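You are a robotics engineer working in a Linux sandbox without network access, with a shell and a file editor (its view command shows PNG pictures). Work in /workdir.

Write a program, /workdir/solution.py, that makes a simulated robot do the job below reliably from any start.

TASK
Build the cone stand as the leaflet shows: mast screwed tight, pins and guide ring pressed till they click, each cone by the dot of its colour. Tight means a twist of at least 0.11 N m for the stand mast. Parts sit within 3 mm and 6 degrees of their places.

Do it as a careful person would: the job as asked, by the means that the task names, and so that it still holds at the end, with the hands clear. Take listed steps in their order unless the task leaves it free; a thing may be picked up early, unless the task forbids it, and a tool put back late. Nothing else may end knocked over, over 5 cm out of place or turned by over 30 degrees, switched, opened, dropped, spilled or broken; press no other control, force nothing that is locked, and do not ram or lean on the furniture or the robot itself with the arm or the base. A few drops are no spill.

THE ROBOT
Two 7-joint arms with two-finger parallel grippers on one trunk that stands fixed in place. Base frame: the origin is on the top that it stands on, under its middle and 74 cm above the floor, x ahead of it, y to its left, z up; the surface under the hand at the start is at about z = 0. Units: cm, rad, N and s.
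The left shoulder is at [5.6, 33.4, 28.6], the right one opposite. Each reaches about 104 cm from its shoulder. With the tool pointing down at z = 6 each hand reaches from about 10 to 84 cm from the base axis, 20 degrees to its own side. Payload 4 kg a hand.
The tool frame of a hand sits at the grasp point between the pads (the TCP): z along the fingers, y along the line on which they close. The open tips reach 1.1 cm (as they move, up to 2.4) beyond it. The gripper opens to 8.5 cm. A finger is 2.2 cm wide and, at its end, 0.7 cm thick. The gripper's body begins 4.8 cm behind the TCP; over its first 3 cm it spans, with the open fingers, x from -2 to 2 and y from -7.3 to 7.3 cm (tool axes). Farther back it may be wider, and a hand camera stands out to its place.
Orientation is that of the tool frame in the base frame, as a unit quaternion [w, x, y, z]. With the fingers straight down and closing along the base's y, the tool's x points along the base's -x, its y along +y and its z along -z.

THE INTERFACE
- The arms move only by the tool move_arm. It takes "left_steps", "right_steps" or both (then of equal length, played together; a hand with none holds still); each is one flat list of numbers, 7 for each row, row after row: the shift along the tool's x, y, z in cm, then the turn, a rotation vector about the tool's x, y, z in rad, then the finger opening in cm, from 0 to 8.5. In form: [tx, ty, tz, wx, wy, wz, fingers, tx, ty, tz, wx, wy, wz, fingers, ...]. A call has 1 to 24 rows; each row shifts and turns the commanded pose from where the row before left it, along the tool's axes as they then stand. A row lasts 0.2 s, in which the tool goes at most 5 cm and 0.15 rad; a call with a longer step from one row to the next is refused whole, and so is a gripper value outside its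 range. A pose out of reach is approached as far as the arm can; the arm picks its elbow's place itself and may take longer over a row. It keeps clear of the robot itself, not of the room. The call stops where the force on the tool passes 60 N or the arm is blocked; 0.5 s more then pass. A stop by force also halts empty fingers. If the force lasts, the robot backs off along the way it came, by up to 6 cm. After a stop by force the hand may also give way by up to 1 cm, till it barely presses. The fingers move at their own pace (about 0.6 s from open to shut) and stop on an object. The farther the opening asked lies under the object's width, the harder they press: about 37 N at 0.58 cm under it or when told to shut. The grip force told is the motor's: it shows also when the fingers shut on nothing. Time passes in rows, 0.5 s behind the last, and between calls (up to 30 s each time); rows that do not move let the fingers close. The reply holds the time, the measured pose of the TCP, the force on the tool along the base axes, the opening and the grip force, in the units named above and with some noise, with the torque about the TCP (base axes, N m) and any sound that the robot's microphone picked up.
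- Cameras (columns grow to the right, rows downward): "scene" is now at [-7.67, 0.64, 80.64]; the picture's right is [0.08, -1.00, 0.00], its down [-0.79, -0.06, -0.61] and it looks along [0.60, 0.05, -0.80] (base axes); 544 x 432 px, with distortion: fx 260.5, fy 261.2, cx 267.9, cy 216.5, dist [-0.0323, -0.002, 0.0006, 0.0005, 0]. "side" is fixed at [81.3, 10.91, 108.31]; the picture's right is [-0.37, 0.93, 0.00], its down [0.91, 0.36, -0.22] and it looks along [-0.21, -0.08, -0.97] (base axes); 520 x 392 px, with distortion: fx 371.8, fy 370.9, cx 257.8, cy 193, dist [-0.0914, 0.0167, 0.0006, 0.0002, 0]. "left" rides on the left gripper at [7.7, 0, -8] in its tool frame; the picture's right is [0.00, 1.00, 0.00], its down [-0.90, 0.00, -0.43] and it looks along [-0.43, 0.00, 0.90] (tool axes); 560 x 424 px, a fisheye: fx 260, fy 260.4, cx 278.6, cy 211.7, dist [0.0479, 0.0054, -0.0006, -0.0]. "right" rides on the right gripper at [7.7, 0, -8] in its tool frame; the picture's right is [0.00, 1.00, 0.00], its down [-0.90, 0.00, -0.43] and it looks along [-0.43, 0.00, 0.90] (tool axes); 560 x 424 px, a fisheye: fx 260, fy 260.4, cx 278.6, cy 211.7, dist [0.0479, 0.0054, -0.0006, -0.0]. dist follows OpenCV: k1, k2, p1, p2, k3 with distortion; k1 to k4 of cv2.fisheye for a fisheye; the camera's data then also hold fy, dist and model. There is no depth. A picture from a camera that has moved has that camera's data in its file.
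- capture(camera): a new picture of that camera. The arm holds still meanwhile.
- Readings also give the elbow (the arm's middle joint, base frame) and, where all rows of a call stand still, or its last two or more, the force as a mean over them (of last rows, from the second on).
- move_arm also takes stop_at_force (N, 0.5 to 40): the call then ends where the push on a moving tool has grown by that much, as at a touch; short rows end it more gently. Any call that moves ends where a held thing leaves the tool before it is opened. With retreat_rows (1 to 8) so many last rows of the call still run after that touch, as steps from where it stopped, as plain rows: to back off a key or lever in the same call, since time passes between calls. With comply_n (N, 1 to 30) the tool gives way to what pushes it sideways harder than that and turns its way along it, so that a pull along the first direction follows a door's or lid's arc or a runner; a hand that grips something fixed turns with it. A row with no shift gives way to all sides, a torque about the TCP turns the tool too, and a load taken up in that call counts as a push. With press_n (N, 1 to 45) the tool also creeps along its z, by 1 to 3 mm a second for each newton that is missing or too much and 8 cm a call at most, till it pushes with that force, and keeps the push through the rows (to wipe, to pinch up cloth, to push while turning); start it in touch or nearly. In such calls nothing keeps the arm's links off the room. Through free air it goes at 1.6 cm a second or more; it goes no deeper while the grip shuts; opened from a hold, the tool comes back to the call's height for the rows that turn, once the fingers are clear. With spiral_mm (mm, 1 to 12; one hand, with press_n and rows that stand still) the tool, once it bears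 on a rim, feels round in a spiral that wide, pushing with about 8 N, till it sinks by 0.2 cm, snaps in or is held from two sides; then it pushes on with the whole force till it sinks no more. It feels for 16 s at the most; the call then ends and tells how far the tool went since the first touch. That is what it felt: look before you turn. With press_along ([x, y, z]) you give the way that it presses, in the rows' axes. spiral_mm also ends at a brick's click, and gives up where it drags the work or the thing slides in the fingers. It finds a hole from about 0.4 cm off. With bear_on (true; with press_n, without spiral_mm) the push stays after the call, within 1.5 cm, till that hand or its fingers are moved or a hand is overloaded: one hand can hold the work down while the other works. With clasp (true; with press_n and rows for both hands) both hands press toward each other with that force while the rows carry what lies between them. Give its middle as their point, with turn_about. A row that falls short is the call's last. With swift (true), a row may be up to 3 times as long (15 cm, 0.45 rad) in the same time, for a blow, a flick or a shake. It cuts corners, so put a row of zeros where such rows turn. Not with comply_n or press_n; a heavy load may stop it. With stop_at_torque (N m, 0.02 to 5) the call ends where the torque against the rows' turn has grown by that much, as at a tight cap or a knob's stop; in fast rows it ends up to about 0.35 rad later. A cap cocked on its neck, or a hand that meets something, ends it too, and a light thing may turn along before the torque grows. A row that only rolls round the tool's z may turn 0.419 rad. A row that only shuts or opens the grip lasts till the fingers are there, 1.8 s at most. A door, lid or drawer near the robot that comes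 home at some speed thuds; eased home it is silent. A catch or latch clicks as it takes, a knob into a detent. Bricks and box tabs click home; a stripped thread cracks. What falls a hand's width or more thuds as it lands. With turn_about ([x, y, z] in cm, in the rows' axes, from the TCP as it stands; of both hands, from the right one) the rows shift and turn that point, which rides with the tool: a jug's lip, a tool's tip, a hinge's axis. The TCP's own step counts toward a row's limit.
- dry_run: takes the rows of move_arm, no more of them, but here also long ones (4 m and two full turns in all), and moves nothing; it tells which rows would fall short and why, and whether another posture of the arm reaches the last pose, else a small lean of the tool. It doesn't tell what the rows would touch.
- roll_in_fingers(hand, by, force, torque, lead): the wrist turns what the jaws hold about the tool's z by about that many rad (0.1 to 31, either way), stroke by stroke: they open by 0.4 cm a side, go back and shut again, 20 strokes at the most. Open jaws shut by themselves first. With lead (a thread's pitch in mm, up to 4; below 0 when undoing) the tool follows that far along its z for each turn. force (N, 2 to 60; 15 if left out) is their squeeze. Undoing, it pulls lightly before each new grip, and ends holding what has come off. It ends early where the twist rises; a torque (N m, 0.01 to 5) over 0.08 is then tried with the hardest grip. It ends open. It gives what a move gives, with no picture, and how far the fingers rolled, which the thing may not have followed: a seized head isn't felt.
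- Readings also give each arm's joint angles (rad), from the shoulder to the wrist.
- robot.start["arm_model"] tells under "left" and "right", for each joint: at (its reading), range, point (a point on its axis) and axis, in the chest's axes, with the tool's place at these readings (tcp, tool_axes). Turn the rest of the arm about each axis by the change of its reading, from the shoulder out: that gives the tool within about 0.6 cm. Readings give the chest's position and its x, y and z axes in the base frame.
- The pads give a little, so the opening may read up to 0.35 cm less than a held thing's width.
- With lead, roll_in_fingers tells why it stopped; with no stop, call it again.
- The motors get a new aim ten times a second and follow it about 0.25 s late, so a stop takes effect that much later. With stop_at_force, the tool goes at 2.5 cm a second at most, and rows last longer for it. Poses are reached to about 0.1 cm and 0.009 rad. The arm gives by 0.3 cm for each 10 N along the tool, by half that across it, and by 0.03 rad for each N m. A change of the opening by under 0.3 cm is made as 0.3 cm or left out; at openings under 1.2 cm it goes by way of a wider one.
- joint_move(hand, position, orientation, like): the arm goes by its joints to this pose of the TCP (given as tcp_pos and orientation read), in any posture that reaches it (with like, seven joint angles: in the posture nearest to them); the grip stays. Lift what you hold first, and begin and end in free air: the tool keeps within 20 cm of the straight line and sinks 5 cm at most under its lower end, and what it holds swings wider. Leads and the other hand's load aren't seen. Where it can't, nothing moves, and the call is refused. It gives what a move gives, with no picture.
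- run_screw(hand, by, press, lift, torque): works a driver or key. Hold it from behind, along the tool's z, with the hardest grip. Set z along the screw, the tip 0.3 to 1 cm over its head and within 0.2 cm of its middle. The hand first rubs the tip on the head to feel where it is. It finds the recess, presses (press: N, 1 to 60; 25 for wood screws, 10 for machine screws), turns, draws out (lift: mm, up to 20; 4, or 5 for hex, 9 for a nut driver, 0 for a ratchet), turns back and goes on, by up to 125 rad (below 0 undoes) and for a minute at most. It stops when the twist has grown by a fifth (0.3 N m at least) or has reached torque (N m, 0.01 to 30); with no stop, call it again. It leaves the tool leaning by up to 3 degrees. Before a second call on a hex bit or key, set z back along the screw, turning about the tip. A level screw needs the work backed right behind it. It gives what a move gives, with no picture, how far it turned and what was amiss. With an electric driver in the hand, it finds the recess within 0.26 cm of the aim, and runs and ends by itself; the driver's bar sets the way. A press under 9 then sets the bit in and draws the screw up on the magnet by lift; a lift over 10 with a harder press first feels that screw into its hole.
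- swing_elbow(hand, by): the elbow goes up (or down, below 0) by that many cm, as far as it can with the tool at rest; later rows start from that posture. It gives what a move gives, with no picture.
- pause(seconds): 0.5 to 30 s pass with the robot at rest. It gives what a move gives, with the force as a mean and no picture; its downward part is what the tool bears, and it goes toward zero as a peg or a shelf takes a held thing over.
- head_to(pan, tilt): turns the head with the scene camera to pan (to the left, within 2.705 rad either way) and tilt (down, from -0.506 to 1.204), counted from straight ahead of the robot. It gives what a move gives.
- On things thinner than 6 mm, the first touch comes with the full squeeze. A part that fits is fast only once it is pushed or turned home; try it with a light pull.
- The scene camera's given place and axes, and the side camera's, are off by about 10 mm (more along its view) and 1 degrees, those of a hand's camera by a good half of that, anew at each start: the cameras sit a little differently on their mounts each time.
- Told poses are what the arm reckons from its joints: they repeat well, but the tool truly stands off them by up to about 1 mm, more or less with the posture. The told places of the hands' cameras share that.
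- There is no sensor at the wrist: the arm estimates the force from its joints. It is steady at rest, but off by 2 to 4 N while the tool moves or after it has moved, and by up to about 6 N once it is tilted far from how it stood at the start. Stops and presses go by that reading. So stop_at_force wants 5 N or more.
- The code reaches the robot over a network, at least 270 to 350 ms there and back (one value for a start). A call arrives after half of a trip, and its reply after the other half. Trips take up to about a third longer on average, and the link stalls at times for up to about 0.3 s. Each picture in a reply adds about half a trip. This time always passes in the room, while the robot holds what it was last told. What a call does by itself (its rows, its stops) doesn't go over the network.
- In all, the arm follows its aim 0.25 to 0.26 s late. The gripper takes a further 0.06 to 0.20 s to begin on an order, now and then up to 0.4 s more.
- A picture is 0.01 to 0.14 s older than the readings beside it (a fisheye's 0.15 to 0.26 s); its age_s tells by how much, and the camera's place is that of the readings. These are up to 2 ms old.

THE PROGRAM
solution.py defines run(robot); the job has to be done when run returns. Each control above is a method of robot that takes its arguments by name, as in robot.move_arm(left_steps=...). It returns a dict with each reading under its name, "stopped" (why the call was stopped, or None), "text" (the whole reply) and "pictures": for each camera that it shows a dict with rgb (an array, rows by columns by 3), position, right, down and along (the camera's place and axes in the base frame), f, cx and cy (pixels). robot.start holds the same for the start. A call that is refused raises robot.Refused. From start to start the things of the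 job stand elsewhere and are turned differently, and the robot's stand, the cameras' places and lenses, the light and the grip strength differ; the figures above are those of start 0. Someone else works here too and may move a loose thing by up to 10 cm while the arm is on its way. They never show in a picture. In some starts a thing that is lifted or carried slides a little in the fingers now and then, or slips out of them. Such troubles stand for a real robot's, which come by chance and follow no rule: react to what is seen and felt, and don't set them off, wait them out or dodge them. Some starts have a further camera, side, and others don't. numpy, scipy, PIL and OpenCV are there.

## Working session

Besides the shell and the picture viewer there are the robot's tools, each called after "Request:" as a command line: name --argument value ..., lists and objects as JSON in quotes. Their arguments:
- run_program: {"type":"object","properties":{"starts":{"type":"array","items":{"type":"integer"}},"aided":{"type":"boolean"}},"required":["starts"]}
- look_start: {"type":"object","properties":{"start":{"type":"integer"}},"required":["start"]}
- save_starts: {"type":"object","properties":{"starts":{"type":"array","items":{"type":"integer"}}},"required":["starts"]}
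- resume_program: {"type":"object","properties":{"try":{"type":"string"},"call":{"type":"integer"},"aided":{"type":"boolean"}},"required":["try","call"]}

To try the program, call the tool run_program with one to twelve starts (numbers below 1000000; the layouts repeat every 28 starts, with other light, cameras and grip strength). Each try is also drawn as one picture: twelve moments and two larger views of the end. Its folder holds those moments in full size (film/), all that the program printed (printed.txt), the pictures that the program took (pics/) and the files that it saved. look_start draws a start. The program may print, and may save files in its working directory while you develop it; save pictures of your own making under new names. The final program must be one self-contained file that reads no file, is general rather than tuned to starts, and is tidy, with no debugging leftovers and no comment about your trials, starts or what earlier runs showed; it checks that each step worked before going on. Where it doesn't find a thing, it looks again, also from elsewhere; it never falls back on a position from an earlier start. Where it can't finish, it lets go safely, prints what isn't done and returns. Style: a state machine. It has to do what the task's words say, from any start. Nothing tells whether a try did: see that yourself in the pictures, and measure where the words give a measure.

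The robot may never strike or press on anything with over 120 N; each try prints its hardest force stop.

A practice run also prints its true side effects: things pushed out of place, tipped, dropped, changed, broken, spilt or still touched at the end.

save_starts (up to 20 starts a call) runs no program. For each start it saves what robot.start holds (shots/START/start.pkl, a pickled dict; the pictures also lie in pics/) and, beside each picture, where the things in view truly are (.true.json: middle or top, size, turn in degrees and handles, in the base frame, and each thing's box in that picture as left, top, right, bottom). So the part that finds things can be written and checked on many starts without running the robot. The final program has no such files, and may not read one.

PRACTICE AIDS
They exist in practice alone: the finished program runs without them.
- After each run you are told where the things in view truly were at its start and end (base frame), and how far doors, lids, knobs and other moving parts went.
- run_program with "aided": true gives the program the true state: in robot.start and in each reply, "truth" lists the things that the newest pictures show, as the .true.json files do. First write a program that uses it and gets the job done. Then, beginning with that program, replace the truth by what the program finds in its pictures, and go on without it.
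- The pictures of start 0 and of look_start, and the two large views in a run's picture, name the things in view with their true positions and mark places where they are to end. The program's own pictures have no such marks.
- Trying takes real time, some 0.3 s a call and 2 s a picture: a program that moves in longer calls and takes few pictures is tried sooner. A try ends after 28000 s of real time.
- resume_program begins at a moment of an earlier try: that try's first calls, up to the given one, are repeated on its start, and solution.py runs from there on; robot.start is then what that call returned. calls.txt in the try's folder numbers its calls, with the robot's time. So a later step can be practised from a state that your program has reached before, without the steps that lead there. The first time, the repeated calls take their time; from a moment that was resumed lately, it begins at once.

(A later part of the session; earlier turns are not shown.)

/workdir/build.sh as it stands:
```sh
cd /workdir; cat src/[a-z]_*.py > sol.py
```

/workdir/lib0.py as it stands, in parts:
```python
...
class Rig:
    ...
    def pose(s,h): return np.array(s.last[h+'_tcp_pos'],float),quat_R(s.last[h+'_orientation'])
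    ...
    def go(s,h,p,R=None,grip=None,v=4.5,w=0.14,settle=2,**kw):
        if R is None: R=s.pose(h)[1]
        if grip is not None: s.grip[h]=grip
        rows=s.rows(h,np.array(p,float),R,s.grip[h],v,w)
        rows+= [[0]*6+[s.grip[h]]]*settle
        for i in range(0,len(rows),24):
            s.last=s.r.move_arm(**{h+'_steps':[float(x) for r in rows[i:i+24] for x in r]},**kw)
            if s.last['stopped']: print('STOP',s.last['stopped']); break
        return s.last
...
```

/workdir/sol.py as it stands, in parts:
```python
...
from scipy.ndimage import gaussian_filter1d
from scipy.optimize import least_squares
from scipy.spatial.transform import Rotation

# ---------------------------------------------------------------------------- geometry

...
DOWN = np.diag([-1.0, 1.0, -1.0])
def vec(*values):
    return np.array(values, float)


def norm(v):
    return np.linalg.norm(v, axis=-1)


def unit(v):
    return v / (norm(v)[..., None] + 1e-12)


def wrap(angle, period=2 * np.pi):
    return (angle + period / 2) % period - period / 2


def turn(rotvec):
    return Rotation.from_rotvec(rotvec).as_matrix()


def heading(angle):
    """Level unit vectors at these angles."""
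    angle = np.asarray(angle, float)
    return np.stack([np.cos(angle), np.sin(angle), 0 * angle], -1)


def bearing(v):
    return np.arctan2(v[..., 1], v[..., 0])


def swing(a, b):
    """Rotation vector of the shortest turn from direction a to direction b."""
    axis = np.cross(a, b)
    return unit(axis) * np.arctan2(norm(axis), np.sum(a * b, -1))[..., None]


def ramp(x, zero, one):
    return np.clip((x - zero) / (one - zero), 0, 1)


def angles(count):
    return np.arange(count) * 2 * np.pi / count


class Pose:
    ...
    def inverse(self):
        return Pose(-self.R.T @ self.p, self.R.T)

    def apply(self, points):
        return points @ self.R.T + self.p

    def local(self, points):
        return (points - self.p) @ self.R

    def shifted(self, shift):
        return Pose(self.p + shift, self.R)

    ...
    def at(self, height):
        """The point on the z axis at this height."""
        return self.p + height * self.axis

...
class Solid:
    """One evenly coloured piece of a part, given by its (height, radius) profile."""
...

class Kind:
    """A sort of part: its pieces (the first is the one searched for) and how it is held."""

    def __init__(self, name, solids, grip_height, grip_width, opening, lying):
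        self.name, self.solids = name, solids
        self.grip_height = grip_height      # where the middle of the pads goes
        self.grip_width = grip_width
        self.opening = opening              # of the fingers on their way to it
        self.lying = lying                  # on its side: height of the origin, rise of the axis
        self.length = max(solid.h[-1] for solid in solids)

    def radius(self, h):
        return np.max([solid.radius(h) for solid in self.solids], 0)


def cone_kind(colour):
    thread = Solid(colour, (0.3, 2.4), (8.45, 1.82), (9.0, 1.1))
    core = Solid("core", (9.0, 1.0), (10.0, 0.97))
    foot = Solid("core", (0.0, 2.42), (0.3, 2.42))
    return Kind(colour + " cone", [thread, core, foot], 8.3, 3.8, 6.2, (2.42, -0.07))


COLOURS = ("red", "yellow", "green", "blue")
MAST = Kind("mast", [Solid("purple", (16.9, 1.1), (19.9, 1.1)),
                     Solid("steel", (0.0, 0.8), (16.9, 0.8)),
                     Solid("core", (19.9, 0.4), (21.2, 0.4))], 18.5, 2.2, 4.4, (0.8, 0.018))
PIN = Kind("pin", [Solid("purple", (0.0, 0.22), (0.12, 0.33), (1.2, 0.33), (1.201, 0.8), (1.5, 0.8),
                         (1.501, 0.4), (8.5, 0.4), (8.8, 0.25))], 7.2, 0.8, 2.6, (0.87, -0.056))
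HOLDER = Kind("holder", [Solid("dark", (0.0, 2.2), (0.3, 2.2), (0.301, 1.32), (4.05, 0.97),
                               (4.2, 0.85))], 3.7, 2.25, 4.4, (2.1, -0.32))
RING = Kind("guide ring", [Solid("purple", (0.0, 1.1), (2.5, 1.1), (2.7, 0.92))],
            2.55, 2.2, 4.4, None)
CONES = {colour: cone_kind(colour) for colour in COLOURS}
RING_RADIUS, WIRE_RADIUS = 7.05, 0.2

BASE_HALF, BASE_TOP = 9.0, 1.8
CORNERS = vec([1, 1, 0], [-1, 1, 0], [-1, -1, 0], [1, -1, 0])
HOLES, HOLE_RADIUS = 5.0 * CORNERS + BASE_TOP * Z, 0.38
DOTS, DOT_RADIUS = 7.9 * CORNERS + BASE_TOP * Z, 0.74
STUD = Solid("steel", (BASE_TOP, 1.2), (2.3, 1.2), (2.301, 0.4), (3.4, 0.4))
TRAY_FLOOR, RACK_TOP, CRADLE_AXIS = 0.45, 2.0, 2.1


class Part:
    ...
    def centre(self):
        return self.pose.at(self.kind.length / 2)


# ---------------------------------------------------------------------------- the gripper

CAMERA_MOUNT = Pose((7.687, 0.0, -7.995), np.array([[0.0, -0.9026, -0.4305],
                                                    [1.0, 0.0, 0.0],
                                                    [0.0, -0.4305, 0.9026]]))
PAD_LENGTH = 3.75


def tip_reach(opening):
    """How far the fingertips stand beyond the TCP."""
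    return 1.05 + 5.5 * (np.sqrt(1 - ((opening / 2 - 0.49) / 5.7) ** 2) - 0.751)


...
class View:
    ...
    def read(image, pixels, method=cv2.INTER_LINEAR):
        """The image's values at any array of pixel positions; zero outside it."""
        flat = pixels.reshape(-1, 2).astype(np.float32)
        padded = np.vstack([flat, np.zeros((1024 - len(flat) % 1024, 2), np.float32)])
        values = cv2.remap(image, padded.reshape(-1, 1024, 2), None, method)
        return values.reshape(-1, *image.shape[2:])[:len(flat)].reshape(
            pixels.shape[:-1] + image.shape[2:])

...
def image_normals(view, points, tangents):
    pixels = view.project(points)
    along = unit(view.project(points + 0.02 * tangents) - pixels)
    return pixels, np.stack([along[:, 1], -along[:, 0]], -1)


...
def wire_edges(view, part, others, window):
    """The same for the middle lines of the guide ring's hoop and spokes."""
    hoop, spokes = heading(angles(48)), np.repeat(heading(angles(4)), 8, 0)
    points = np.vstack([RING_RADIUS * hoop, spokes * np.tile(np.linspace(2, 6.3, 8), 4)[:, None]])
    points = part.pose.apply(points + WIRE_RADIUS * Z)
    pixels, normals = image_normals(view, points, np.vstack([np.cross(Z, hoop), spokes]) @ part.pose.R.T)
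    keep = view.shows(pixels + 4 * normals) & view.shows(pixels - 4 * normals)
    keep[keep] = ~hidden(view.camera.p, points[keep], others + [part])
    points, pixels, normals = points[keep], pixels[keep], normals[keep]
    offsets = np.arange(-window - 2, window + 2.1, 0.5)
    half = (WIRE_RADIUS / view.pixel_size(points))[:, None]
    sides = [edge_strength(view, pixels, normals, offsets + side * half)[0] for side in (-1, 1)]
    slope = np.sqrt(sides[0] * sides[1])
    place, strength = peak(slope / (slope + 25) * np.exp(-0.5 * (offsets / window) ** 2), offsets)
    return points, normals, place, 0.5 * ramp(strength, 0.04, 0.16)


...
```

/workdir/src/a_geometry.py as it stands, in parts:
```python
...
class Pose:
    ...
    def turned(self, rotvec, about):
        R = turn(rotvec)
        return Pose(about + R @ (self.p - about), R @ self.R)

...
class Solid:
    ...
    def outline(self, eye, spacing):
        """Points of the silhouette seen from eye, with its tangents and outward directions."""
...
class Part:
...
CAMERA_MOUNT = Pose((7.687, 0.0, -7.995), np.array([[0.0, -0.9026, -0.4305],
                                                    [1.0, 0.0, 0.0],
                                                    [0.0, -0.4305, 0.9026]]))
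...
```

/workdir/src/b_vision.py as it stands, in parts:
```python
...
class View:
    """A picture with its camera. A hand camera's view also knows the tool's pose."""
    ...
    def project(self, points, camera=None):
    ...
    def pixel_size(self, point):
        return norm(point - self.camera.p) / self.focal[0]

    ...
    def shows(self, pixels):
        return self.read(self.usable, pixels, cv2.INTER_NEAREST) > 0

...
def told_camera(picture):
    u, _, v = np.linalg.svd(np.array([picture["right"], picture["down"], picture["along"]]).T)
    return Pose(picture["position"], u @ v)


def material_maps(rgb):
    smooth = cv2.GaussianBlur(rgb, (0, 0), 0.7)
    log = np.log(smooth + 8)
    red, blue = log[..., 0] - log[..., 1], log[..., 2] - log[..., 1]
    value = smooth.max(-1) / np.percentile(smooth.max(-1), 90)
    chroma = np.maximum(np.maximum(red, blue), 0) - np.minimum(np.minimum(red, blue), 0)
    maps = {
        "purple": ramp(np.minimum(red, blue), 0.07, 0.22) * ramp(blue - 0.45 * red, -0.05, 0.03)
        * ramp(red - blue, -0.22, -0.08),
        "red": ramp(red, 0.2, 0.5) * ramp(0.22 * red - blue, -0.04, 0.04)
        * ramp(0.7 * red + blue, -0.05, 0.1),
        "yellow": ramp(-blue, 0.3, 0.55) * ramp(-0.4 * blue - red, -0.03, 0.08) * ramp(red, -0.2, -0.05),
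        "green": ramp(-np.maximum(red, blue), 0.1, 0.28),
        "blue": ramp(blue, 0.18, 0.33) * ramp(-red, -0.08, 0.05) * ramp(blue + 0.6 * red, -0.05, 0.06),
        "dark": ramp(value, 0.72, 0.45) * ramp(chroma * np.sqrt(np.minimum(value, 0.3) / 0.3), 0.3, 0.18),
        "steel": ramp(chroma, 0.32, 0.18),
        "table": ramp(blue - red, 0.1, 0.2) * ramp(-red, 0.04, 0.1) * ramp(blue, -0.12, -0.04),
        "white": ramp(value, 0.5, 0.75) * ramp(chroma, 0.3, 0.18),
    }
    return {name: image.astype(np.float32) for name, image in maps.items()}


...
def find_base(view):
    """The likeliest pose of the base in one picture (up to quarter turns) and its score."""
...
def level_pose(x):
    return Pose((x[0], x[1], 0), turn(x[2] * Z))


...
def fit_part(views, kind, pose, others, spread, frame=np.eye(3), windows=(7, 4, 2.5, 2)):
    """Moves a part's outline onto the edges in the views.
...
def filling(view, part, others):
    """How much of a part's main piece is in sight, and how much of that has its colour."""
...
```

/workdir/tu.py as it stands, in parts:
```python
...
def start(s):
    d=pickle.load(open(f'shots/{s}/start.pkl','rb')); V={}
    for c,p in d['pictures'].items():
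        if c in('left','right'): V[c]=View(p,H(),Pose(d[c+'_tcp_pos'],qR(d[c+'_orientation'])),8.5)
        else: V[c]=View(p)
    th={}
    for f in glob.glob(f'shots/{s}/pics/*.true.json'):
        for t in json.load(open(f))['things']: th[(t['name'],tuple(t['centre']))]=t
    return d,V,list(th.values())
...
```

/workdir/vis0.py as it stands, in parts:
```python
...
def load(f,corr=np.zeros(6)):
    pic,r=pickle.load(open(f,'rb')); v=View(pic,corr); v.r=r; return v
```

```bash
cd /workdir && python - <<'EOF'
import re
s=open('src/a_geometry.py').read()
s=s.replace('''from scipy.optimize import least_squares
''','''from scipy.optimize import least_squares
from scipy.sparse.csgraph import dijkstra
from scipy.spatial.distance import cdist
''')
a=s.index('class Kind:'); b=s.index('BASE_HALF, BASE_TOP')
s=s[:a]+'''class Kind:
    """A sort of part: its pieces (the first is the one searched for) and how it is held."""

    def __init__(self, name, solids, grip_height, grip_width, opening, lying):
        self.name, self.solids = name, solids
        self.grip_height = grip_height      # where the middle of the pads goes
        self.grip_width = grip_width
        self.opening = opening              # of the fingers on their way to it
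        self.lying = lying                  # on its side: height of the origin, rise of the axis
        self.length = max(solid.h[-1] for solid in solids)
        self.wires = np.zeros((0, 3))
        self.balls = np.array([ball for h in np.arange(0.28, self.length, 0.7) for ball in self.balls_at(h)])

    def radius(self, h):
        return np.max([solid.radius(h) for solid in self.solids], 0)

    def balls_at(self, h):
        """Balls (x, y, z, radius) that fill the part at this height."""
        radius = max(self.radius(h), self.radius(h + 0.4))
        size = min(radius, max(0.7, min(h, self.length - h) + 0.4))
        if size > radius - 0.45:
            return [(0, 0, min(h, self.length + 0.3 - radius), radius)]
        return [(*((radius - size) * out + h * Z), size) for out in heading(angles(8))]


def cone_kind(colour):
    thread = Solid(colour, (0.3, 2.33), (8.45, 1.74), (9.0, 1.05))
    core = Solid("core", (9.0, 1.0), (10.0, 0.95))
    foot = Solid("core", (0.0, 2.42), (0.3, 2.42))
    return Kind(colour + " cone", [thread, core, foot], 8.3, 3.8, 6.2, (2.42, -0.07))


COLOURS = ("red", "yellow", "green", "blue")
MAST = Kind("mast", [Solid("purple", (16.9, 1.1), (19.9, 1.1)),
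                     Solid("steel", (0.0, 0.8), (16.9, 0.8)),
                     Solid("core", (19.9, 0.4), (21.2, 0.4))], 18.2, 2.2, 4.6, (0.8, 0.018))
PIN = Kind("pin", [Solid("purple", (0.0, 0.22), (0.12, 0.33), (1.2, 0.33), (1.201, 0.8), (1.5, 0.8),
                         (1.501, 0.4), (8.5, 0.4), (8.8, 0.22))], 7.2, 0.8, 2.6, (0.87, -0.056))
HOLDER = Kind("holder", [Solid("dark", (0.3, 1.32), (4.05, 0.95), (4.2, 0.82)),
                         Solid("steel", (0.0, 2.2), (0.3, 2.2))], 3.7, 2.25, 4.4, (2.1, -0.32))
RING = Kind("guide ring", [Solid("purple", (0.0, 1.08), (2.5, 1.08), (2.7, 0.92))],
            2.55, 2.2, 4.4, None)
CONES = {colour: cone_kind(colour) for colour in COLOURS}
KIT = {MAST: 1, PIN: 4, HOLDER: 4, **{cone: 1 for cone in CONES.values()}, RING: 1}

RING_RADIUS, WIRE_RADIUS = 7.05, 0.2
HOOP, SPOKES = heading(angles(48)), np.repeat(heading(angles(4)), 8, 0)
RING.wires = WIRE_RADIUS * Z + np.vstack([RING_RADIUS * HOOP,
                                          SPOKES * np.tile(np.linspace(2, 6.3, 8), 4)[:, None]])
RING.balls = np.vstack([RING.balls, np.c_[RING.wires, np.full(len(RING.wires), 0.4)][::2]])

'''+s[b:]
s=s.replace('''TRAY_FLOOR, RACK_TOP, CRADLE_AXIS = 0.45, 2.0, 2.1
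''','''TRAY_FLOOR, PIN_IN_RACK, CRADLE_AXIS = 0.45, 0.8, 2.1

# The leaflet's stand is a wedge; its sheet leans back from the front edge.
LEAFLET = vec(*[(x, y, z) for x in (-21, 21) for y, z in ((-9.65, 0), (5.2, 26.5), (9.65, 0))])
''')
s=s.replace('''        return self.pose.at(self.kind.length / 2)
''','''        return self.pose.at(self.kind.length / 2)

    @property
    def balls(self):
        return np.c_[self.pose.apply(self.kind.balls[:, :3]), self.kind.balls[:, 3]]

    @property
    def upright(self):
        return self.pose.tilt < 0.5
''')
s+='''

def gripper_balls(opening):
    """Balls (x, y, z, radius) that fill the gripper, its camera and the wrist, in the tool frame."""
    y, tip, outer = opening / 2, tip_reach(opening), 4.9 + 0.1 * opening
    side = [(x, y + 0.42, tip - 0.48, 0.48) for x in (-0.68, 0, 0.68)]
    side += [(x, y + 0.72, tip - back, 0.78) for x in (-0.4, 0.4) for back in (1.4, 2.4, 3.4)]
    side += [(0, y + 1.7, tip - 4.9, 1.6), (0, (y + 1.7 + outer) / 2, tip / 2 - 5.5, 1.7),
             (0, outer, -6.2, 1.7), (0, 4.2, -8.2, 2.0), (0, 2.0, -7.6, 2.3),
             (6.5, 3.0, -15.3, 1.9), (4.0, 3.2, -15.3, 1.8)]
    middle = [(0, 0, -6.9, 2.2), (-3.9, 0, -9, 2.0), (-3.9, 0, -11, 2.0), (8.3, 0, -9.7, 2.1),
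              (5.5, 0, -11, 1.8), (6.5, 0, -15.3, 1.9), (0, 0, -27, 5.3), (0, 0, -31, 6.0)]
    middle += [(0, 0, -back, 3.95) for back in (11.5, 14, 17, 20, 23)]
    return np.vstack([side, np.array(side) * [1, -1, 1, 1], middle])
'''
open('src/a_geometry.py','w').write(s)

s=open('src/b_vision.py').read()
s=s.replace('''    hoop, spokes = heading(angles(48)), np.repeat(heading(angles(4)), 8, 0)
    points = np.vstack([RING_RADIUS * hoop, spokes * np.tile(np.linspace(2, 6.3, 8), 4)[:, None]])
    points = part.pose.apply(points + WIRE_RADIUS * Z)
    pixels, normals = image_normals(view, points, np.vstack([np.cross(Z, hoop), spokes]) @ part.pose.R.T)
''','''    points = part.pose.apply(RING.wires)
    pixels, normals = image_normals(view, points, np.vstack([np.cross(Z, HOOP), SPOKES]) @ part.pose.R.T)
''')
open('src/b_vision.py','w').write(s)
EOF
cat > src/d_planning.py <<'EOF'


# ---------------------------------------------------------------------------- room to move

UPPER_ARM, FOREARM, WRIST = 42.1, 31.4, 30.95
SHOULDERS = {"left": vec(5.6, 33.4, 28.6), "right": vec(5.6, -33.4, 28.6)}
ROBOT_BALLS = vec(*[(5.6, side * 33.2, z, 6.5) for side in (-1, 1) for z in range(2, 30, 4)],
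                  *[(0, 0, z, 5.0) for z in range(2, 60, 4)])
TRAVEL_GAP = 2.2


class Obstacles:
    """Balls (x, y, z, radius) and convex blocks (their faces' planes) to keep clear of."""

    def __init__(self, balls, blocks):
        self.balls, self.blocks = np.vstack(balls), blocks

    def gaps(self, balls):
        """For each set of balls, the narrowest gap between it and any obstacle."""
        flat = balls.reshape(-1, 4)
        nearest = (cdist(flat[:, :3], self.balls[:, :3]) - self.balls[:, 3]).min(1)
        for planes in self.blocks:
            nearest = np.minimum(nearest, (flat[:, :3] @ planes[:, :3].T + planes[:, 3]).max(1))
        return (nearest - flat[:, 3]).reshape(balls.shape[:-1]).min(-1)


def block(corners, padding=0.0):
    return ConvexHull(corners).equations - vec(0, 0, 0, padding)


def below(height):
    return vec((0, 0, 1, -height))


def rotations(q):
    """Tool rotations of coordinates (x, y, z, lean about x, lean about y, yaw)."""
    return turn(q[:, 3:] * [1, 1, 0]) @ turn(q[:, 5:] * Z) @ DOWN


def poses_of(q):
    return [Pose(p, R) for p, R in zip(q[:, :3], rotations(q))]


def between(start, end, step, turn_step):
    """Evenly spaced coordinates after start, up to end."""
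    change = end - start
    count = int(max(norm(change[:3]) / step, (norm(change[3:5]) + abs(change[5])) / turn_step)) + 1
    return start + np.linspace(0, 1, count + 1)[1:, None] * change


class Arm:
    """Where an arm can go. Yaw is unwrapped so that the wrist never passes its stop."""

    def __init__(self, name):
        self.shoulder = SHOULDERS[name]
        self.side = np.sign(self.shoulder[1])

    def facing(self, p, axis):
        """The yaw at which the wrist is untwisted, with the camera away from the shoulder."""
        return bearing(p - WRIST * axis - self.shoulder) + np.pi

    def coordinates(self, poses, twist=0.0):
        p, R = np.array([pose.p for pose in poses]), np.array([pose.R for pose in poses])
        lean = swing(-Z, R[:, :, 2])
        yaw = bearing((turn(-lean) @ R @ DOWN)[:, :, 0])
        near = self.facing(p, R[:, :, 2]) + twist
        return np.c_[p, lean[:, :2], near + wrap(yaw - near)]

    def twist(self, q):
        return q[:, 5] - self.facing(q[:, :3], rotations(q)[:, :, 2])

    def elbow(self, wrist, swivel):
        span = np.clip(norm(wrist - self.shoulder), 15, UPPER_ARM + FOREARM - 0.5)[:, None]
        along = unit(wrist - self.shoulder)
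        out = self.side * unit(np.cross(Z, along))
        up = self.side * np.cross(along, out)
        foot = (span ** 2 + UPPER_ARM ** 2 - FOREARM ** 2) / (2 * span)
        return (self.shoulder + foot * along
                + np.sqrt(UPPER_ARM ** 2 - foot ** 2) * (np.cos(swivel) * up + np.sin(swivel) * out))

    def strain(self, q):
        """0 in a comfortable posture, 1 at the limit of the arm's reach or of a wrist joint."""
        axis = rotations(q)[:, :, 2]
        wrist = q[:, :3] - WRIST * axis
        span = norm(wrist - self.shoulder)
        bend = np.arccos(np.sum(unit(wrist - self.elbow(wrist, 0.4)) * axis, -1).clip(-1, 1))
        twist = abs(q[:, 5] - self.facing(q[:, :3], axis))
        return np.max([(span - 65) / 7.0, (36 - span) / 9, (bend - 1.7) / 0.3, (twist - 1.8) / 0.8,
                       (abs(bearing(wrist - self.shoulder)) - 1.5) / 0.7, 0 * span], 0)

    def balls(self, q, tool_balls, elbow=None):
        """Balls that fill the hand and the arm's links in each of these postures."""
        R = rotations(q)
        wrist = q[:, :3] - WRIST * R[:, :, 2]
        centres, radii = [q[:, None, :3] + tool_balls[:, :3] @ R.transpose(0, 2, 1)], [tool_balls[:, 3]]
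        share = np.linspace(0, 0.75, 4)[:, None]
        for joint in [self.elbow(wrist, s) for s in (0.0, 0.8)] if elbow is None else [elbow[None]]:
            for end in (wrist, self.shoulder):
                centres.append(joint[:, None] + 0.8 * share * (end - joint)[:, None])
                radii.append(np.full(4, 5.0))
        centres = np.concatenate(centres, 1)
        return np.concatenate([centres, np.concatenate(radii)[:, None] + 0 * centres[..., :1]], -1)

    def stance(self, poses, sweep, tool_balls, obstacles):
        """Costs of working at each pose and along sweep from it; infinite where that can't be done."""
        q = self.coordinates(poses)
        shares = np.linspace(0, 1, int(norm(sweep) / 2.5) + 2)
        samples = q[:, None] + shares[:, None] * np.r_[sweep, 0, 0, 0]
        strain = self.strain(samples.reshape(-1, 6)).reshape(len(q), -1).max(1)
        costs = np.full(len(q), np.inf)
        headroom = np.where(tool_balls[:, 3] < 1, 0.0, np.clip(-0.3 * tool_balls[:, 2], 1.2, 7))
        for i in np.flatnonzero(strain < 1):
            balls = self.balls(samples[i], tool_balls)
            tool = balls[:, :len(tool_balls)]
            gap = obstacles.gaps(balls).min()
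            if gap > 0.25 and np.all(tool[..., 2] - tool[..., 3] >= headroom):
                costs[i] = 3 * strain[i] ** 2 + 6 * ramp(gap, 2.0, 0.25) ** 2 + ramp(gap, 5, 2) / 2
        return costs

    def routes(self, start, goal, tool_balls, obstacles):
        """Clear ways from start to goal as lists of coordinates, the shortest first."""
        scale = vec(1, 1, 1, 14, 14, 5)
        ends = np.array([start, goal])
        end_gaps = obstacles.gaps(self.balls(ends, tool_balls))
        end_strains = self.strain(ends)

        def clear(q):
            away = cdist(q * scale, ends * scale)
            free = self.strain(q) <= np.maximum((end_strains + 0.15 - 0.004 * away).max(1), 1)
            need = np.minimum((end_gaps - 0.15 + 0.12 * away).min(1), TRAVEL_GAP)
            if free.any():
                free[free] = obstacles.gaps(self.balls(q[free], tool_balls)) >= need[free]
            return free

        random = np.random.default_rng(0)
        line = start + np.array([0, 0, 0.3, 0.5, 0.7, 1, 1])[random.integers(7, size=260), None] * (goal - start)
        scatter = random.normal(size=line.shape) * random.random((len(line), 1)) ** 2
        nodes = line + scatter * [14, 14, 5, 0.3, 0.3, 0.8] + random.exponential(7, (len(line), 1)) * np.r_[Z, 0, 0, 0]
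        raised = [end + rise * np.r_[Z, 0, 0, 0] for end in ends for rise in (2, 4, 7, 10, 14, 19, 25)]
        nodes = np.vstack([raised, nodes])
        nodes = np.vstack([ends, nodes[clear(nodes)]])
        lengths = cdist(nodes * scale, nodes * scale) + 5
        checked = set()
        for _ in range(1500):
            distance, before = dijkstra(lengths, indices=0, return_predecessors=True)
            if np.isinf(distance[1]):
                return
            path = [1]
            while path[0]:
                path.insert(0, before[path[0]])
            for a, b in zip(path, path[1:]):
                if (a, b) not in checked and not clear(between(nodes[a], nodes[b], 1.5, 0.12)).all():
                    break
                checked.add((a, b))
            else:
                yield nodes[path]
                a, b = max(zip(path, path[1:]), key=lambda edge: lengths[edge])
            lengths[a, b] = lengths[b, a] = np.inf


# ---------------------------------------------------------------------------- grasps

def grasp_pose(kind, height, lean):
    """The tool in a part's frame, with the pads' middle at this height and leaning about their axis."""
    R = turn(lean * Y) @ DOWN
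    return Pose(height * Z - (tip_reach(kind.grip_width) - PAD_LENGTH / 2) * R[:, 2], R)


def spun(pose, spins):
    return [pose @ Pose(R=turn(spin * Z)) for spin in spins]


def seat_spins(kind):
    """The turns about its axis that leave an upright part looking the same."""
    return angles(4 if kind is RING else 24)


def grasps(part, height, lean):
    """Ways to take a part at this lean: the tool in the part's frame, and the tool's poses for it."""
    kind = part.kind
    grasp = grasp_pose(kind, height, lean)
    if kind is RING:
        grasp = Pose(R=turn(np.pi / 4 * Z)) @ grasp
    if part.upright:
        yield grasp, [pose @ grasp for pose in spun(part.pose, seat_spins(kind))]
        return
    level = Pose(part.pose.p, turn(bearing(part.pose.axis) * Z) @ turn(part.pose.tilt * Y))
    support = max(part.pose.at(height)[2] - kind.lying[0] - height * np.sin(kind.lying[1]), 0)
    for frame in spun(level, [0, -0.25, 0.25, np.pi, np.pi - 0.25, np.pi + 0.25]):
        tool = frame @ grasp
        if tool.axis[2] > -0.45:
            continue
        corners = vec(*[(x, side * (opening / 2 + 0.7), tip_reach(opening)) for x in (-1.1, 1.1)
                        for side in (-1, 1) for opening in (kind.grip_width, kind.opening)])
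        rise = max(min(support, TRAY_FLOOR) + 0.18 - tool.apply(corners)[:, 2].min(), 0)
        upward = Z - tool.R[2, 1] * tool.R[:, 1]
        tool = tool.shifted(rise * upward / upward[2])
        pad = frame.local(tool.apply(vec(*[(x, 0, tip_reach(kind.grip_width)) for x in (-1.1, 1.1)])))
        if (np.sign(lean) * pad[:, 0]).min() < -0.15:
            yield frame.inverse() @ tool, [tool]
EOF
sed -i 's/from scipy.spatial.distance import cdist/from scipy.spatial import ConvexHull\nfrom scipy.spatial.distance import cdist/' src/a_geometry.py; sh build.sh; python -c "
from sol import *
for k in KIT: print(k.name,len(k.balls))
print(grasp_pose(PIN,7.2,0.5).p, grasp_pose(PIN,7.2,0.5).axis)"
```

```text
mast 30
pin 13
holder 13
red cone 28
yellow cone 28
green cone 28
blue cone 28
guide ring 44
[0.26071849 0.         7.677242  ] [-0.47942554  0.         -0.87758256]
```

```bash
cd /workdir && df -h . | tail -1; ls runs/009_start0/pics | head -8; cat runs/009_start0/pics/$(ls runs/009_start0/pics | grep json | sed -n 5p); python - <<'EOF'
import pickle,cv2,glob,numpy as np
pic,r=pickle.load(open('runs/009_start0/ring_done.pkl','rb'))
for f in sorted(glob.glob('runs/009_start0/pics/*.png')):
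    im=cv2.imread(f)[:,:,::-1]
    if im.shape==pic['rgb'].shape: print(f,np.abs(im.astype(int)-pic['rgb']).max())
print(r.keys())
EOF
```

```text
/dev/vda        252G  1.7G   80G   3% /
214_left.json
214_left.png
225_right.json
225_right.png
228_right.json
228_right.png
231_right.json
231_right.png
{"position": [81.3, 10.91, 108.31], "right": [-0.3706, 0.9288, 0.0], "down": [0.9053, 0.3612, -0.2234], "along": [-0.2075, -0.0828, -0.9747], "f": 371.8, "cx": 257.8, "cy": 193.0, "fy": 370.9, "dist": [-0.0914, 0.0167, 0.0006, 0.0002, 0], "model": "radial", "age_s": 0.032}runs/009_start0/pics/214_left.png 245
runs/009_start0/pics/225_right.png 255
runs/009_start0/pics/228_right.png 255
runs/009_start0/pics/231_right.png 252
runs/009_start0/pics/241_right.png 255
runs/009_start0/pics/243_right.png 255
runs/009_start0/pics/247_right.png 255
runs/009_start0/pics/256_left.png 238
runs/009_start0/pics/258_left.png 252
runs/009_start0/pics/265_left.png 239
runs/009_start0/pics/268_left.png 0
dict_keys(['stopped', 'text', 'time_s', 'left_tcp_pos', 'left_orientation', 'left_contact_force', 'left_torque', 'left_opening', 'left_grasp_force', 'left_joint angles', 'left_elbow', 'right_tcp_pos', 'right_orientation', 'right_contact_force', 'right_torque', 'right_opening', 'right_grasp_force', 'right_joint angles', 'right_elbow', "left joints allow a turn about the tool's z of", 'chest position', 'chest axes', 'head pan, tilt', 'truth'])
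```

```bash
cd /workdir && cat > src/c_search.py <<'EOF'


# ---------------------------------------------------------------------------- searching

def evidence(views, look, points):
    """How well each set of points (last but one axis) fits the material, over all views."""
    total, count = 0.0, 0.3 * points.shape[-2]
    for view in views:
        pixels = view.project(points)
        weight = view.shows(pixels) * np.minimum(0.16 / view.pixel_size(points), 1) ** 2
        total = total + (view.read(view.look(look), pixels) * weight).sum(-1)
        count = count + weight.sum(-1)
    return total / count


def attitudes(kind, fallen):
    """The ways a part may rest, as groups of poses over the origin that share their height."""
    if kind is RING:
        return [] if fallen else [[Pose(TRAY_FLOOR * Z, turn(yaw * Z)) for yaw in angles(72)[:18]]]
    if kind is MAST:
        rests = [(CRADLE_AXIS, 0.0)] if not fallen else [kind.lying]
    elif fallen:
        rests = [(kind.lying[0] + level, kind.lying[1]) for level in (0.2, BASE_TOP)]
    else:
        return [[Pose((PIN_IN_RACK if kind is PIN else TRAY_FLOOR) * Z)]]
    return [[Pose(height * Z, turn(yaw * Z) @ turn((np.pi / 2 - rise) * Y))
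             for yaw in angles(int(7 * kind.length))] for height, rise in rests]


def seeds(views, look, height, limit):
    """Places at this height that have the material's colour in most views, the clearest first."""
    points = [np.zeros((0, 3))]
    for view in views:
        rows, columns = np.nonzero((view.look(look) * view.usable)[::2, ::2] > 0.5)
        rays = view.rays(2.0 * np.c_[columns, rows])
        rays = rays[rays[:, 2] < -0.3]
        points.append(view.camera.p + rays * (height - view.camera.p[2]) / rays[:, 2:])
    points = np.unique(np.round(np.vstack(points) / 0.35), axis=0) * [0.35, 0.35, 0] + height * Z
    points = points[(points[:, 0] > 0) & (norm(points) < 100)]
    scores = evidence(views, look, points[:, None])
    order = np.argsort(-scores)[:limit]
    return points[order[scores[order] > 0.3]]


def guesses(views, kind, fallen, known):
    """Rough poses of parts of this kind other than the known ones, the likeliest first."""
    solid, found = kind.solids[0], []
    for group in attitudes(kind, fallen):
        centres = seeds(views, solid.look, group[0].at(solid.middle)[2], 6000)
        for part in known:
            centres = centres[(cdist(centres, part.balls[:, :3]) - part.balls[:, 3]).min(1) > 0.3]
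        if len(group) > 1:
            centres = centres[::1 + len(centres) * len(group) // 12000]
        turns = np.array([pose.R for pose in group])

        def probe(look, points):
            offsets = (points - solid.middle * Z) @ turns.transpose(0, 2, 1)
            return evidence(views, look, centres[:, None, None] + offsets)

        scores = probe(solid.look, solid.inside) - 0.6 * probe(solid.look, solid.around)
        if len(group) > 1:
            scores = scores * (0.15 + probe("edge", kind.rims))
        for i in np.flatnonzero(scores.max(1, initial=0) > 0.08):
            R = turns[scores[i].argmax()]
            found.append((scores[i].max(), centres[i], Pose(centres[i] - solid.middle * R[:, 2], R)))
    kept = []
    for _, centre, pose in sorted(found, key=lambda entry: -entry[0]):
        if all(norm(centre - other) > solid.r.max() + 0.8 for other in kept):
            kept.append(centre)
            yield pose


def fit_resting(views, part, others, slack):
    """Refits a loose part that may be off by about slack; also gives the share of matching outline."""
    standing = part.upright
    tilt = 0.004 if standing else 0.02
    yaw = 0.1 if part.kind is RING or not standing else 1e-3
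    height = slack if len(views) > 1 else 0.05
    return fit_part(views, part.kind, part.pose, others, [slack, slack, height, tilt, tilt, yaw])


def presence(views, part, others):
    """In how many views a part's place can be seen, and how well its colour fills that place."""
    seen, fill = np.array([filling(view, part, others) for view in views]).T
    seen = ramp(seen, 0.2, 0.8) * [view.pixel_size(part.centre) < 0.24 for view in views]
    return seen.sum(), fill @ seen / max(seen.sum(), 1e-9)


def facing_views(views, part, others, count=5):
    """The views that show a part best."""
    worth = [filling(view, part, others)[0] / view.pixel_size(part.centre) for view in views]
    return [views[i] for i in np.argsort(worth)[::-1][:count] if worth[i] > 0.3 * max(worth)]


def confirmed(views, part, others):
    """The part at its refitted pose if two views or more bear it out, else None."""
    views = facing_views(views, part, others)
    if len(views) < 2:
        return None
    part, share = fit_resting(views, part, others, 0.5)
    seen, fill = presence(views, part, others)
    lowest = (part.balls[:, 2] - part.balls[:, 3]).min()
    return part if seen > 1.3 and fill > 0.45 and share > 0.5 and -1.5 < lowest < 2.5 else None


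def find_parts(views, known, allowed):
    """Adds the parts of the kit that are missing from known, as far as the views show them."""
    parts = list(known)
    for fallen in (False, True):
        for kind in (*CONES.values(), HOLDER, PIN, RING, MAST):
            missing = KIT[kind] - sum(part.kind is kind for part in parts)
            if not missing:
                continue
            poses = (pose for pose in guesses(views, kind, fallen, parts) if allowed(pose.p))
            for pose in itertools.islice(poses, 2 * missing + 5):
                part = confirmed(views, Part(kind, pose), parts)
                if part and not any(overlap(part, other) for other in parts):
                    parts.append(part)
                    missing -= 1
                    if not missing:
                        break
    return parts


def overlap(part, other):
    return (cdist(part.balls[:, :3], other.balls[:, :3])
            < 0.6 * (part.balls[:, 3:] + other.balls[:, 3]) - 0.2).any()


def find_leaflet(view, base):
    """The pose of the leaflet's stand, from its outline against the bare table, and its score."""
    sheet = vec(*[(x, -9.65 + 14.85 * t, 26.5 * t) for x in (-19.5, -10, 0, 10, 19.5) for t in (0.04, 0.5, 0.96)],
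                *[(x, y, 0) for x in (-19.5, 0, 19.5) for y in (0, 8.2)])
    beside = vec(*[(x, -9.65 + 14.85 * t, 26.5 * t) for x in (-23, 23) for t in (0, 0.5, 1)],
                 *[(x, y, 0) for x in (-23, 23) for y in (0, 9)],
                 *[(x, y, 0) for x in (-20, -10, 0, 10, 20) for y in (-11.5, 11.5)])
    table = view.look("table")

    def best(xs, ys, yaws):
        places = np.stack(np.meshgrid(xs, ys, 0), -1).reshape(-1, 1, 3)
        places = places[norm(places[:, 0] - base.p) > 20]
        results = []
        for yaw in yaws:
            R = turn(yaw * Z)
            inner, outer = view.project(places + sheet @ R.T), view.project(places + beside @ R.T)
            scores = ((view.shows(inner) - view.read(table, inner)).mean(1) ** 3
                      * view.read(table, outer).mean(1))
            results.append((scores.max(), *places[scores.argmax(), 0, :2], yaw))
        return max(results)

    _, x, y, yaw = best(np.arange(4, 70, 1.5), np.arange(-55, 55, 1.5), angles(60))
    steps = np.linspace(-1, 1, 9)
    score, *place = best(x + 2 * steps, y + 2 * steps, yaw + 0.1 * steps)
    return level_pose(place), score
EOF
cat > src/e_hand.py <<'EOF'


# ---------------------------------------------------------------------------- the hands

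class Setback(Exception):
    """A step did not go as planned."""


class Link:
    """The robot and its latest readings."""

    def __init__(self, robot):
        self.robot, self.readings = robot, robot.start

    def call(self, control, **arguments):
        try:
            self.readings = getattr(self.robot, control)(**arguments)
        except self.robot.Refused as refusal:
            raise Setback(f"{control} was refused: {refusal}") from refusal
        return self.readings

    def picture(self, camera):
        return self.robot.capture(camera=camera)["pictures"][camera]


class Hand(Arm):
    def __init__(self, link, name):
        super().__init__(name)
        self.link, self.name = link, name
        self.mount = CAMERA_MOUNT
        self.asked = min(self.opening, 8.5)
        self.load = None                    # the part in the fingers, posed in the tool frame
        self.camera_offset = told_camera(link.readings["pictures"][name]).p - (self.pose @ CAMERA_MOUNT).p
        self.parking = Pose((26, 56 * self.side, 33), turn((np.pi + 0.8 * self.side) * Z) @ DOWN)

    def reading(self, name):
        return self.link.readings[f"{self.name}_{name}"]

    @property
    def pose(self):
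        return Pose(self.reading("tcp_pos"), Rotation.from_quat(np.roll(self.reading("orientation"), -1)).as_matrix())

    @property
    def opening(self):
        return self.reading("opening")

    @property
    def here(self):
        return self.coordinates([self.pose], -self.side * self.reading("joint angles")[6])[0]

    @property
    def carried(self):
        """The load, posed in the robot's frame."""
        return Part(self.load.kind, self.pose @ self.load.pose)

    def holds(self, kind):
        return self.asked == 0 and -0.45 < self.opening - kind.grip_width < 0.55

    def tool_balls(self):
        if self.load:
            return np.vstack([gripper_balls(self.opening), self.load.balls])
        return np.unique(np.vstack([gripper_balls(self.opening), gripper_balls(self.asked)]), axis=0)

    def body(self):
        return self.balls(self.here[None], self.tool_balls(), np.array(self.reading("elbow")))[0]

    def look(self):
        picture = self.link.picture(self.name)
        tool = told_camera(picture).shifted(-self.camera_offset) @ CAMERA_MOUNT.inverse()
        return View(picture, self, tool, self.opening)

    def steps(self, poses):
        """The rows that lead from where the tool is through these poses."""
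        moves = [a.inverse() @ b for a, b in zip([self.pose] + poses, poses)]
        rows = [[*move.p, *Rotation.from_matrix(move.R).as_rotvec(), self.asked] for move in moves]
        return {f"{self.name}_steps": np.ravel(rows).tolist()}

    def follow(self, poses, **options):
        """Moves through the poses. Returns whether a touch that was asked for ended the move."""
        for i in range(0, len(poses), 24):
            stopped = self.link.call("move_arm", **self.steps(poses[i:i + 24]), **options)["stopped"]
            if self.load and self.opening < self.load.kind.grip_width - 0.6:
                raise Setback(f"the {self.load.kind.name} has left the fingers")
            if stopped and "as was asked" not in stopped:
                raise Setback(f"the {self.name} arm was stopped: {stopped}")
            if stopped:
                return True
        return False

    def glide(self, goal, step=2.0, **options):
        """Goes straight to a nearby pose."""
        start = self.here
        end = self.coordinates([goal], self.twist(start[None])[0])[0]
        return self.follow(poses_of(between(start, end, step, 0.1)), **options)

    def shift(self, shift, step=2.0, **options):
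        return self.glide(self.pose.shifted(shift), step, **options)

    def settle(self, goal, point=np.zeros(3)):
        """Goes to a nearby pose and corrects until this point of the tool frame is exactly there."""
        for _ in range(5):
            self.glide(goal, 1.5)
            miss = self.pose.apply(point) - goal.apply(point)
            if norm(miss * [1, 1, 0.3]) < 0.035 and norm(self.pose.axis - goal.axis) < 0.007:
                break

    def in_reach(self, route):
        count = 24 // (len(route) - 1)
        q = np.vstack([np.linspace(a, b, count + 1)[1:] for a, b in zip(route, route[1:])])
        try:
            return "fall short" not in self.link.robot.dry_run(**self.steps(poses_of(q)))["text"]
        except self.link.robot.Refused:
            return False

    def travel(self, goal, obstacles):
        """Goes round the obstacles to a pose."""
        routes = self.routes(self.here, self.coordinates([goal])[0], self.tool_balls(), obstacles)
        route = next(filter(self.in_reach, itertools.islice(routes, 6)), None)
        if route is None:
            raise Setback(f"the {self.name} hand finds no clear way to {goal.p.round()}")
        legs = [between(a, b, 3.0 if self.load else 4.3, 0.13) for a, b in zip(route, route[1:])]
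        self.follow(poses_of(np.vstack([np.vstack([leg, leg[-1]]) for leg in legs])))
        if norm(self.pose.p - goal.p) > 1.0 or norm(self.pose.R - goal.R).max() > 0.08:
            raise Setback(f"the {self.name} hand fell short of {goal.p.round()}")

    def grip(self, opening):
        self.asked = opening
        self.follow([self.pose] * 2)

    def press(self, force, rows=6, **options):
        """Pushes straight down on the spot; returns whether something snapped in."""
        self.follow([self.pose] * rows, press_n=force, press_along=(-self.pose.R[2]).tolist(), **options)
        return any(sound in str(self.link.readings.get("heard")) for sound in ("snap", "click"))

    def viewpoint(self, aim, distance, obstacles, twist=None):
        """A pose from which the hand's camera looks at aim from this distance, or None."""
        sight = CAMERA_MOUNT.p + distance * vec(-0.3, 0, 0.954)
        across = unit(np.cross(aim - self.shoulder, Z))
        leans = np.repeat([0, 0.3, 0.6, -0.3], 16)
        turns = turn(leans[:, None] * across) @ turn(np.tile(angles(16), 4)[:, None] * Z) @ DOWN
        poses = [Pose(aim - R @ sight, R) for R in turns]
        q = self.coordinates(poses)
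        costs = self.stance(poses, 0 * Z, self.tool_balls(), obstacles) + 2 * abs(leans)
        costs += 0.3 * abs(q[:, 5] - self.here[5]) if twist is None else 3 * abs(self.twist(q) - twist)
        return poses[costs.argmin()] if np.isfinite(costs.min()) else None
EOF
python - <<'EOF'
s=open('/workdir/src/a_geometry.py').read()
s=s.replace('''        self.wires = np.zeros((0, 3))
''','''        self.rims = vec(*[(0, side * self.radius(h), h) for h in np.linspace(0.02, 0.98, 12) * self.length
                          for side in (-1, 1)])
''')
s=s.replace('''RING.wires = WIRE_RADIUS * Z + np.vstack([RING_RADIUS * HOOP,
                                          SPOKES * np.tile(np.linspace(2, 6.3, 8), 4)[:, None]])
RING.balls = np.vstack([RING.balls, np.c_[RING.wires, np.full(len(RING.wires), 0.4)][::2]])
''','''WIRES = WIRE_RADIUS * Z + np.vstack([RING_RADIUS * HOOP, SPOKES * np.tile(np.linspace(2, 6.3, 8), 4)[:, None]])
RING.rims = WIRES[1::2]
RING.balls = np.vstack([RING.balls, np.c_[RING.rims, np.full(len(RING.rims), 0.4)]])
''')
open('/workdir/src/a_geometry.py','w').write(s)
s=open('/workdir/src/b_vision.py').read()
s=s.replace('RING.wires','WIRES')
s=s.replace('''    maps = {
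''','''    slope = np.sqrt(sum(np.sum(np.gradient(smooth, axis=axis) ** 2, -1) for axis in (0, 1)))
    maps = {
        "edge": cv2.GaussianBlur(slope / (slope + 20), (0, 0), 1.2),
''')
open('/workdir/src/b_vision.py','w').write(s)
EOF
sh build.sh; cat > t10.py <<'EOF'
from tu import *
for s in range(28):
    d,V,th=start(s); T=[t for t in th if 'base' in t['name']][0]; L=[(t['centre'][:2],t['yaw']) for t in th if 'leaf' in t['name']]
    v=V['scene']; b,sc=find_base(v)
    t=time.time(); l,sl=find_leaflet(v,b); t=time.time()-t
    v.camera=v.camera.turned(swing(b.p-v.camera.p,vec(*T['centre'][:2],0)-v.camera.p),v.camera.p)
    l2,sl2=find_leaflet(v,b)
    print(s,round(sc,2),l.p[:2].round(1),round(np.degrees(l.yaw)),round(sl,2),'|',l2.p[:2].round(1),round(np.degrees(l2.yaw)),round(sl2,2),L,round(t,1))
EOF
python t10.py
```

```text
0 0.57 [15.5  1.5] 91 0.72 | [18.  -0.5] 91 0.72 [] 0.9
1 0.79 [19.  -2.5] 96 0.99 | [19. -2.] 96 0.99 [] 0.9
2 0.94 [20.  7.] 100 0.97 | [19.5  5. ] 99 0.99 [] 0.9
3 0.84 [21.  -6.5] 105 0.98 | [20.5 -4. ] 107 0.98 [] 0.9
4 0.8 [18.5  4. ] 96 0.94 | [18.5  2.5] 96 0.95 [] 0.9
5 0.88 [22.5 -2.5] 89 0.97 | [22.5 -3.5] 89 0.98 [] 0.9
6 0.96 [21.5  4. ] 105 0.91 | [21.   3.5] 103 0.91 [] 0.8
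7 0.87 [19. -4.] 83 0.61 | [19.5 -5.5] 83 0.6 [] 0.8
8 0.95 [32.5 32.5] 36 0.85 | [33.  32.5] 36 0.82 [([32.3, 30.7], 36.0)] 0.7
9 0.78 [22.  -2.5] 90 0.82 | [22.5 -2.5] 90 0.89 [([22.0, -2.8], 89.0)] 0.8
10 0.83 [20.5 -6.5] 84 0.94 | [20.5 -5. ] 84 0.94 [] 0.8
11 0.81 [20.  -0.5] 91 0.84 | [19.5 -2. ] 90 0.87 [] 0.8
12 0.84 [21.5 -4. ] 79 0.95 | [20.5 -4. ] 79 0.98 [] 0.8
13 0.91 [22.  -4.5] 81 0.95 | [22. -4.] 81 0.97 [] 0.8
14 0.93 [24.   2.5] 82 0.81 | [21.   2.5] 81 0.88 [] 0.8
15 0.92 [21. -4.] 77 0.95 | [21.5 -4. ] 77 0.96 [] 0.8
16 0.88 [18.  2.] 97 0.7 | [19.5  3.5] 97 0.87 [] 0.6
17 0.79 [26. 22.] 51 0.79 | [21.  19.5] 48 0.84 [([21.8, 19.8], 50.0)] 0.6
18 0.93 [19.5  1. ] 87 0.99 | [18.  1.] 89 0.89 [] 0.6
19 0.93 [23. -4.] 85 0.62 | [22.5 -2.5] 87 0.66 [([22.1, -4.2], 86.0)] 0.6
20 0.87 [19.  -4.5] 87 0.71 | [19.  -4.5] 87 0.72 [] 0.7
21 0.92 [22.5  2.5] 81 0.96 | [22.  3.] 81 0.99 [] 0.6
22 0.95 [19.   6.5] 96 0.97 | [18.5  4.5] 95 0.98 [] 0.6
23 0.91 [ 21.5 -19.5] 145 0.84 | [ 20.5 -19. ] 145 0.84 [] 0.6
24 0.82 [22.   2.5] 73 0.6 | [21.5  1.5] 73 0.61 [] 0.8
25 0.96 [20.5  4.5] 99 0.97 | [20.5  4.5] 99 0.99 [([20.5, 4.4], 99.0)] 0.8
26 0.72 [16.5  5. ] 87 1.0 | [16.5  5. ] 87 1.0 [] 0.9
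27 0.9 [21.5 -3.5] -87 0.63 | [20.5 -3.5] 93 0.98 [([21.0, -3.0], 92.0)] 0.6
```

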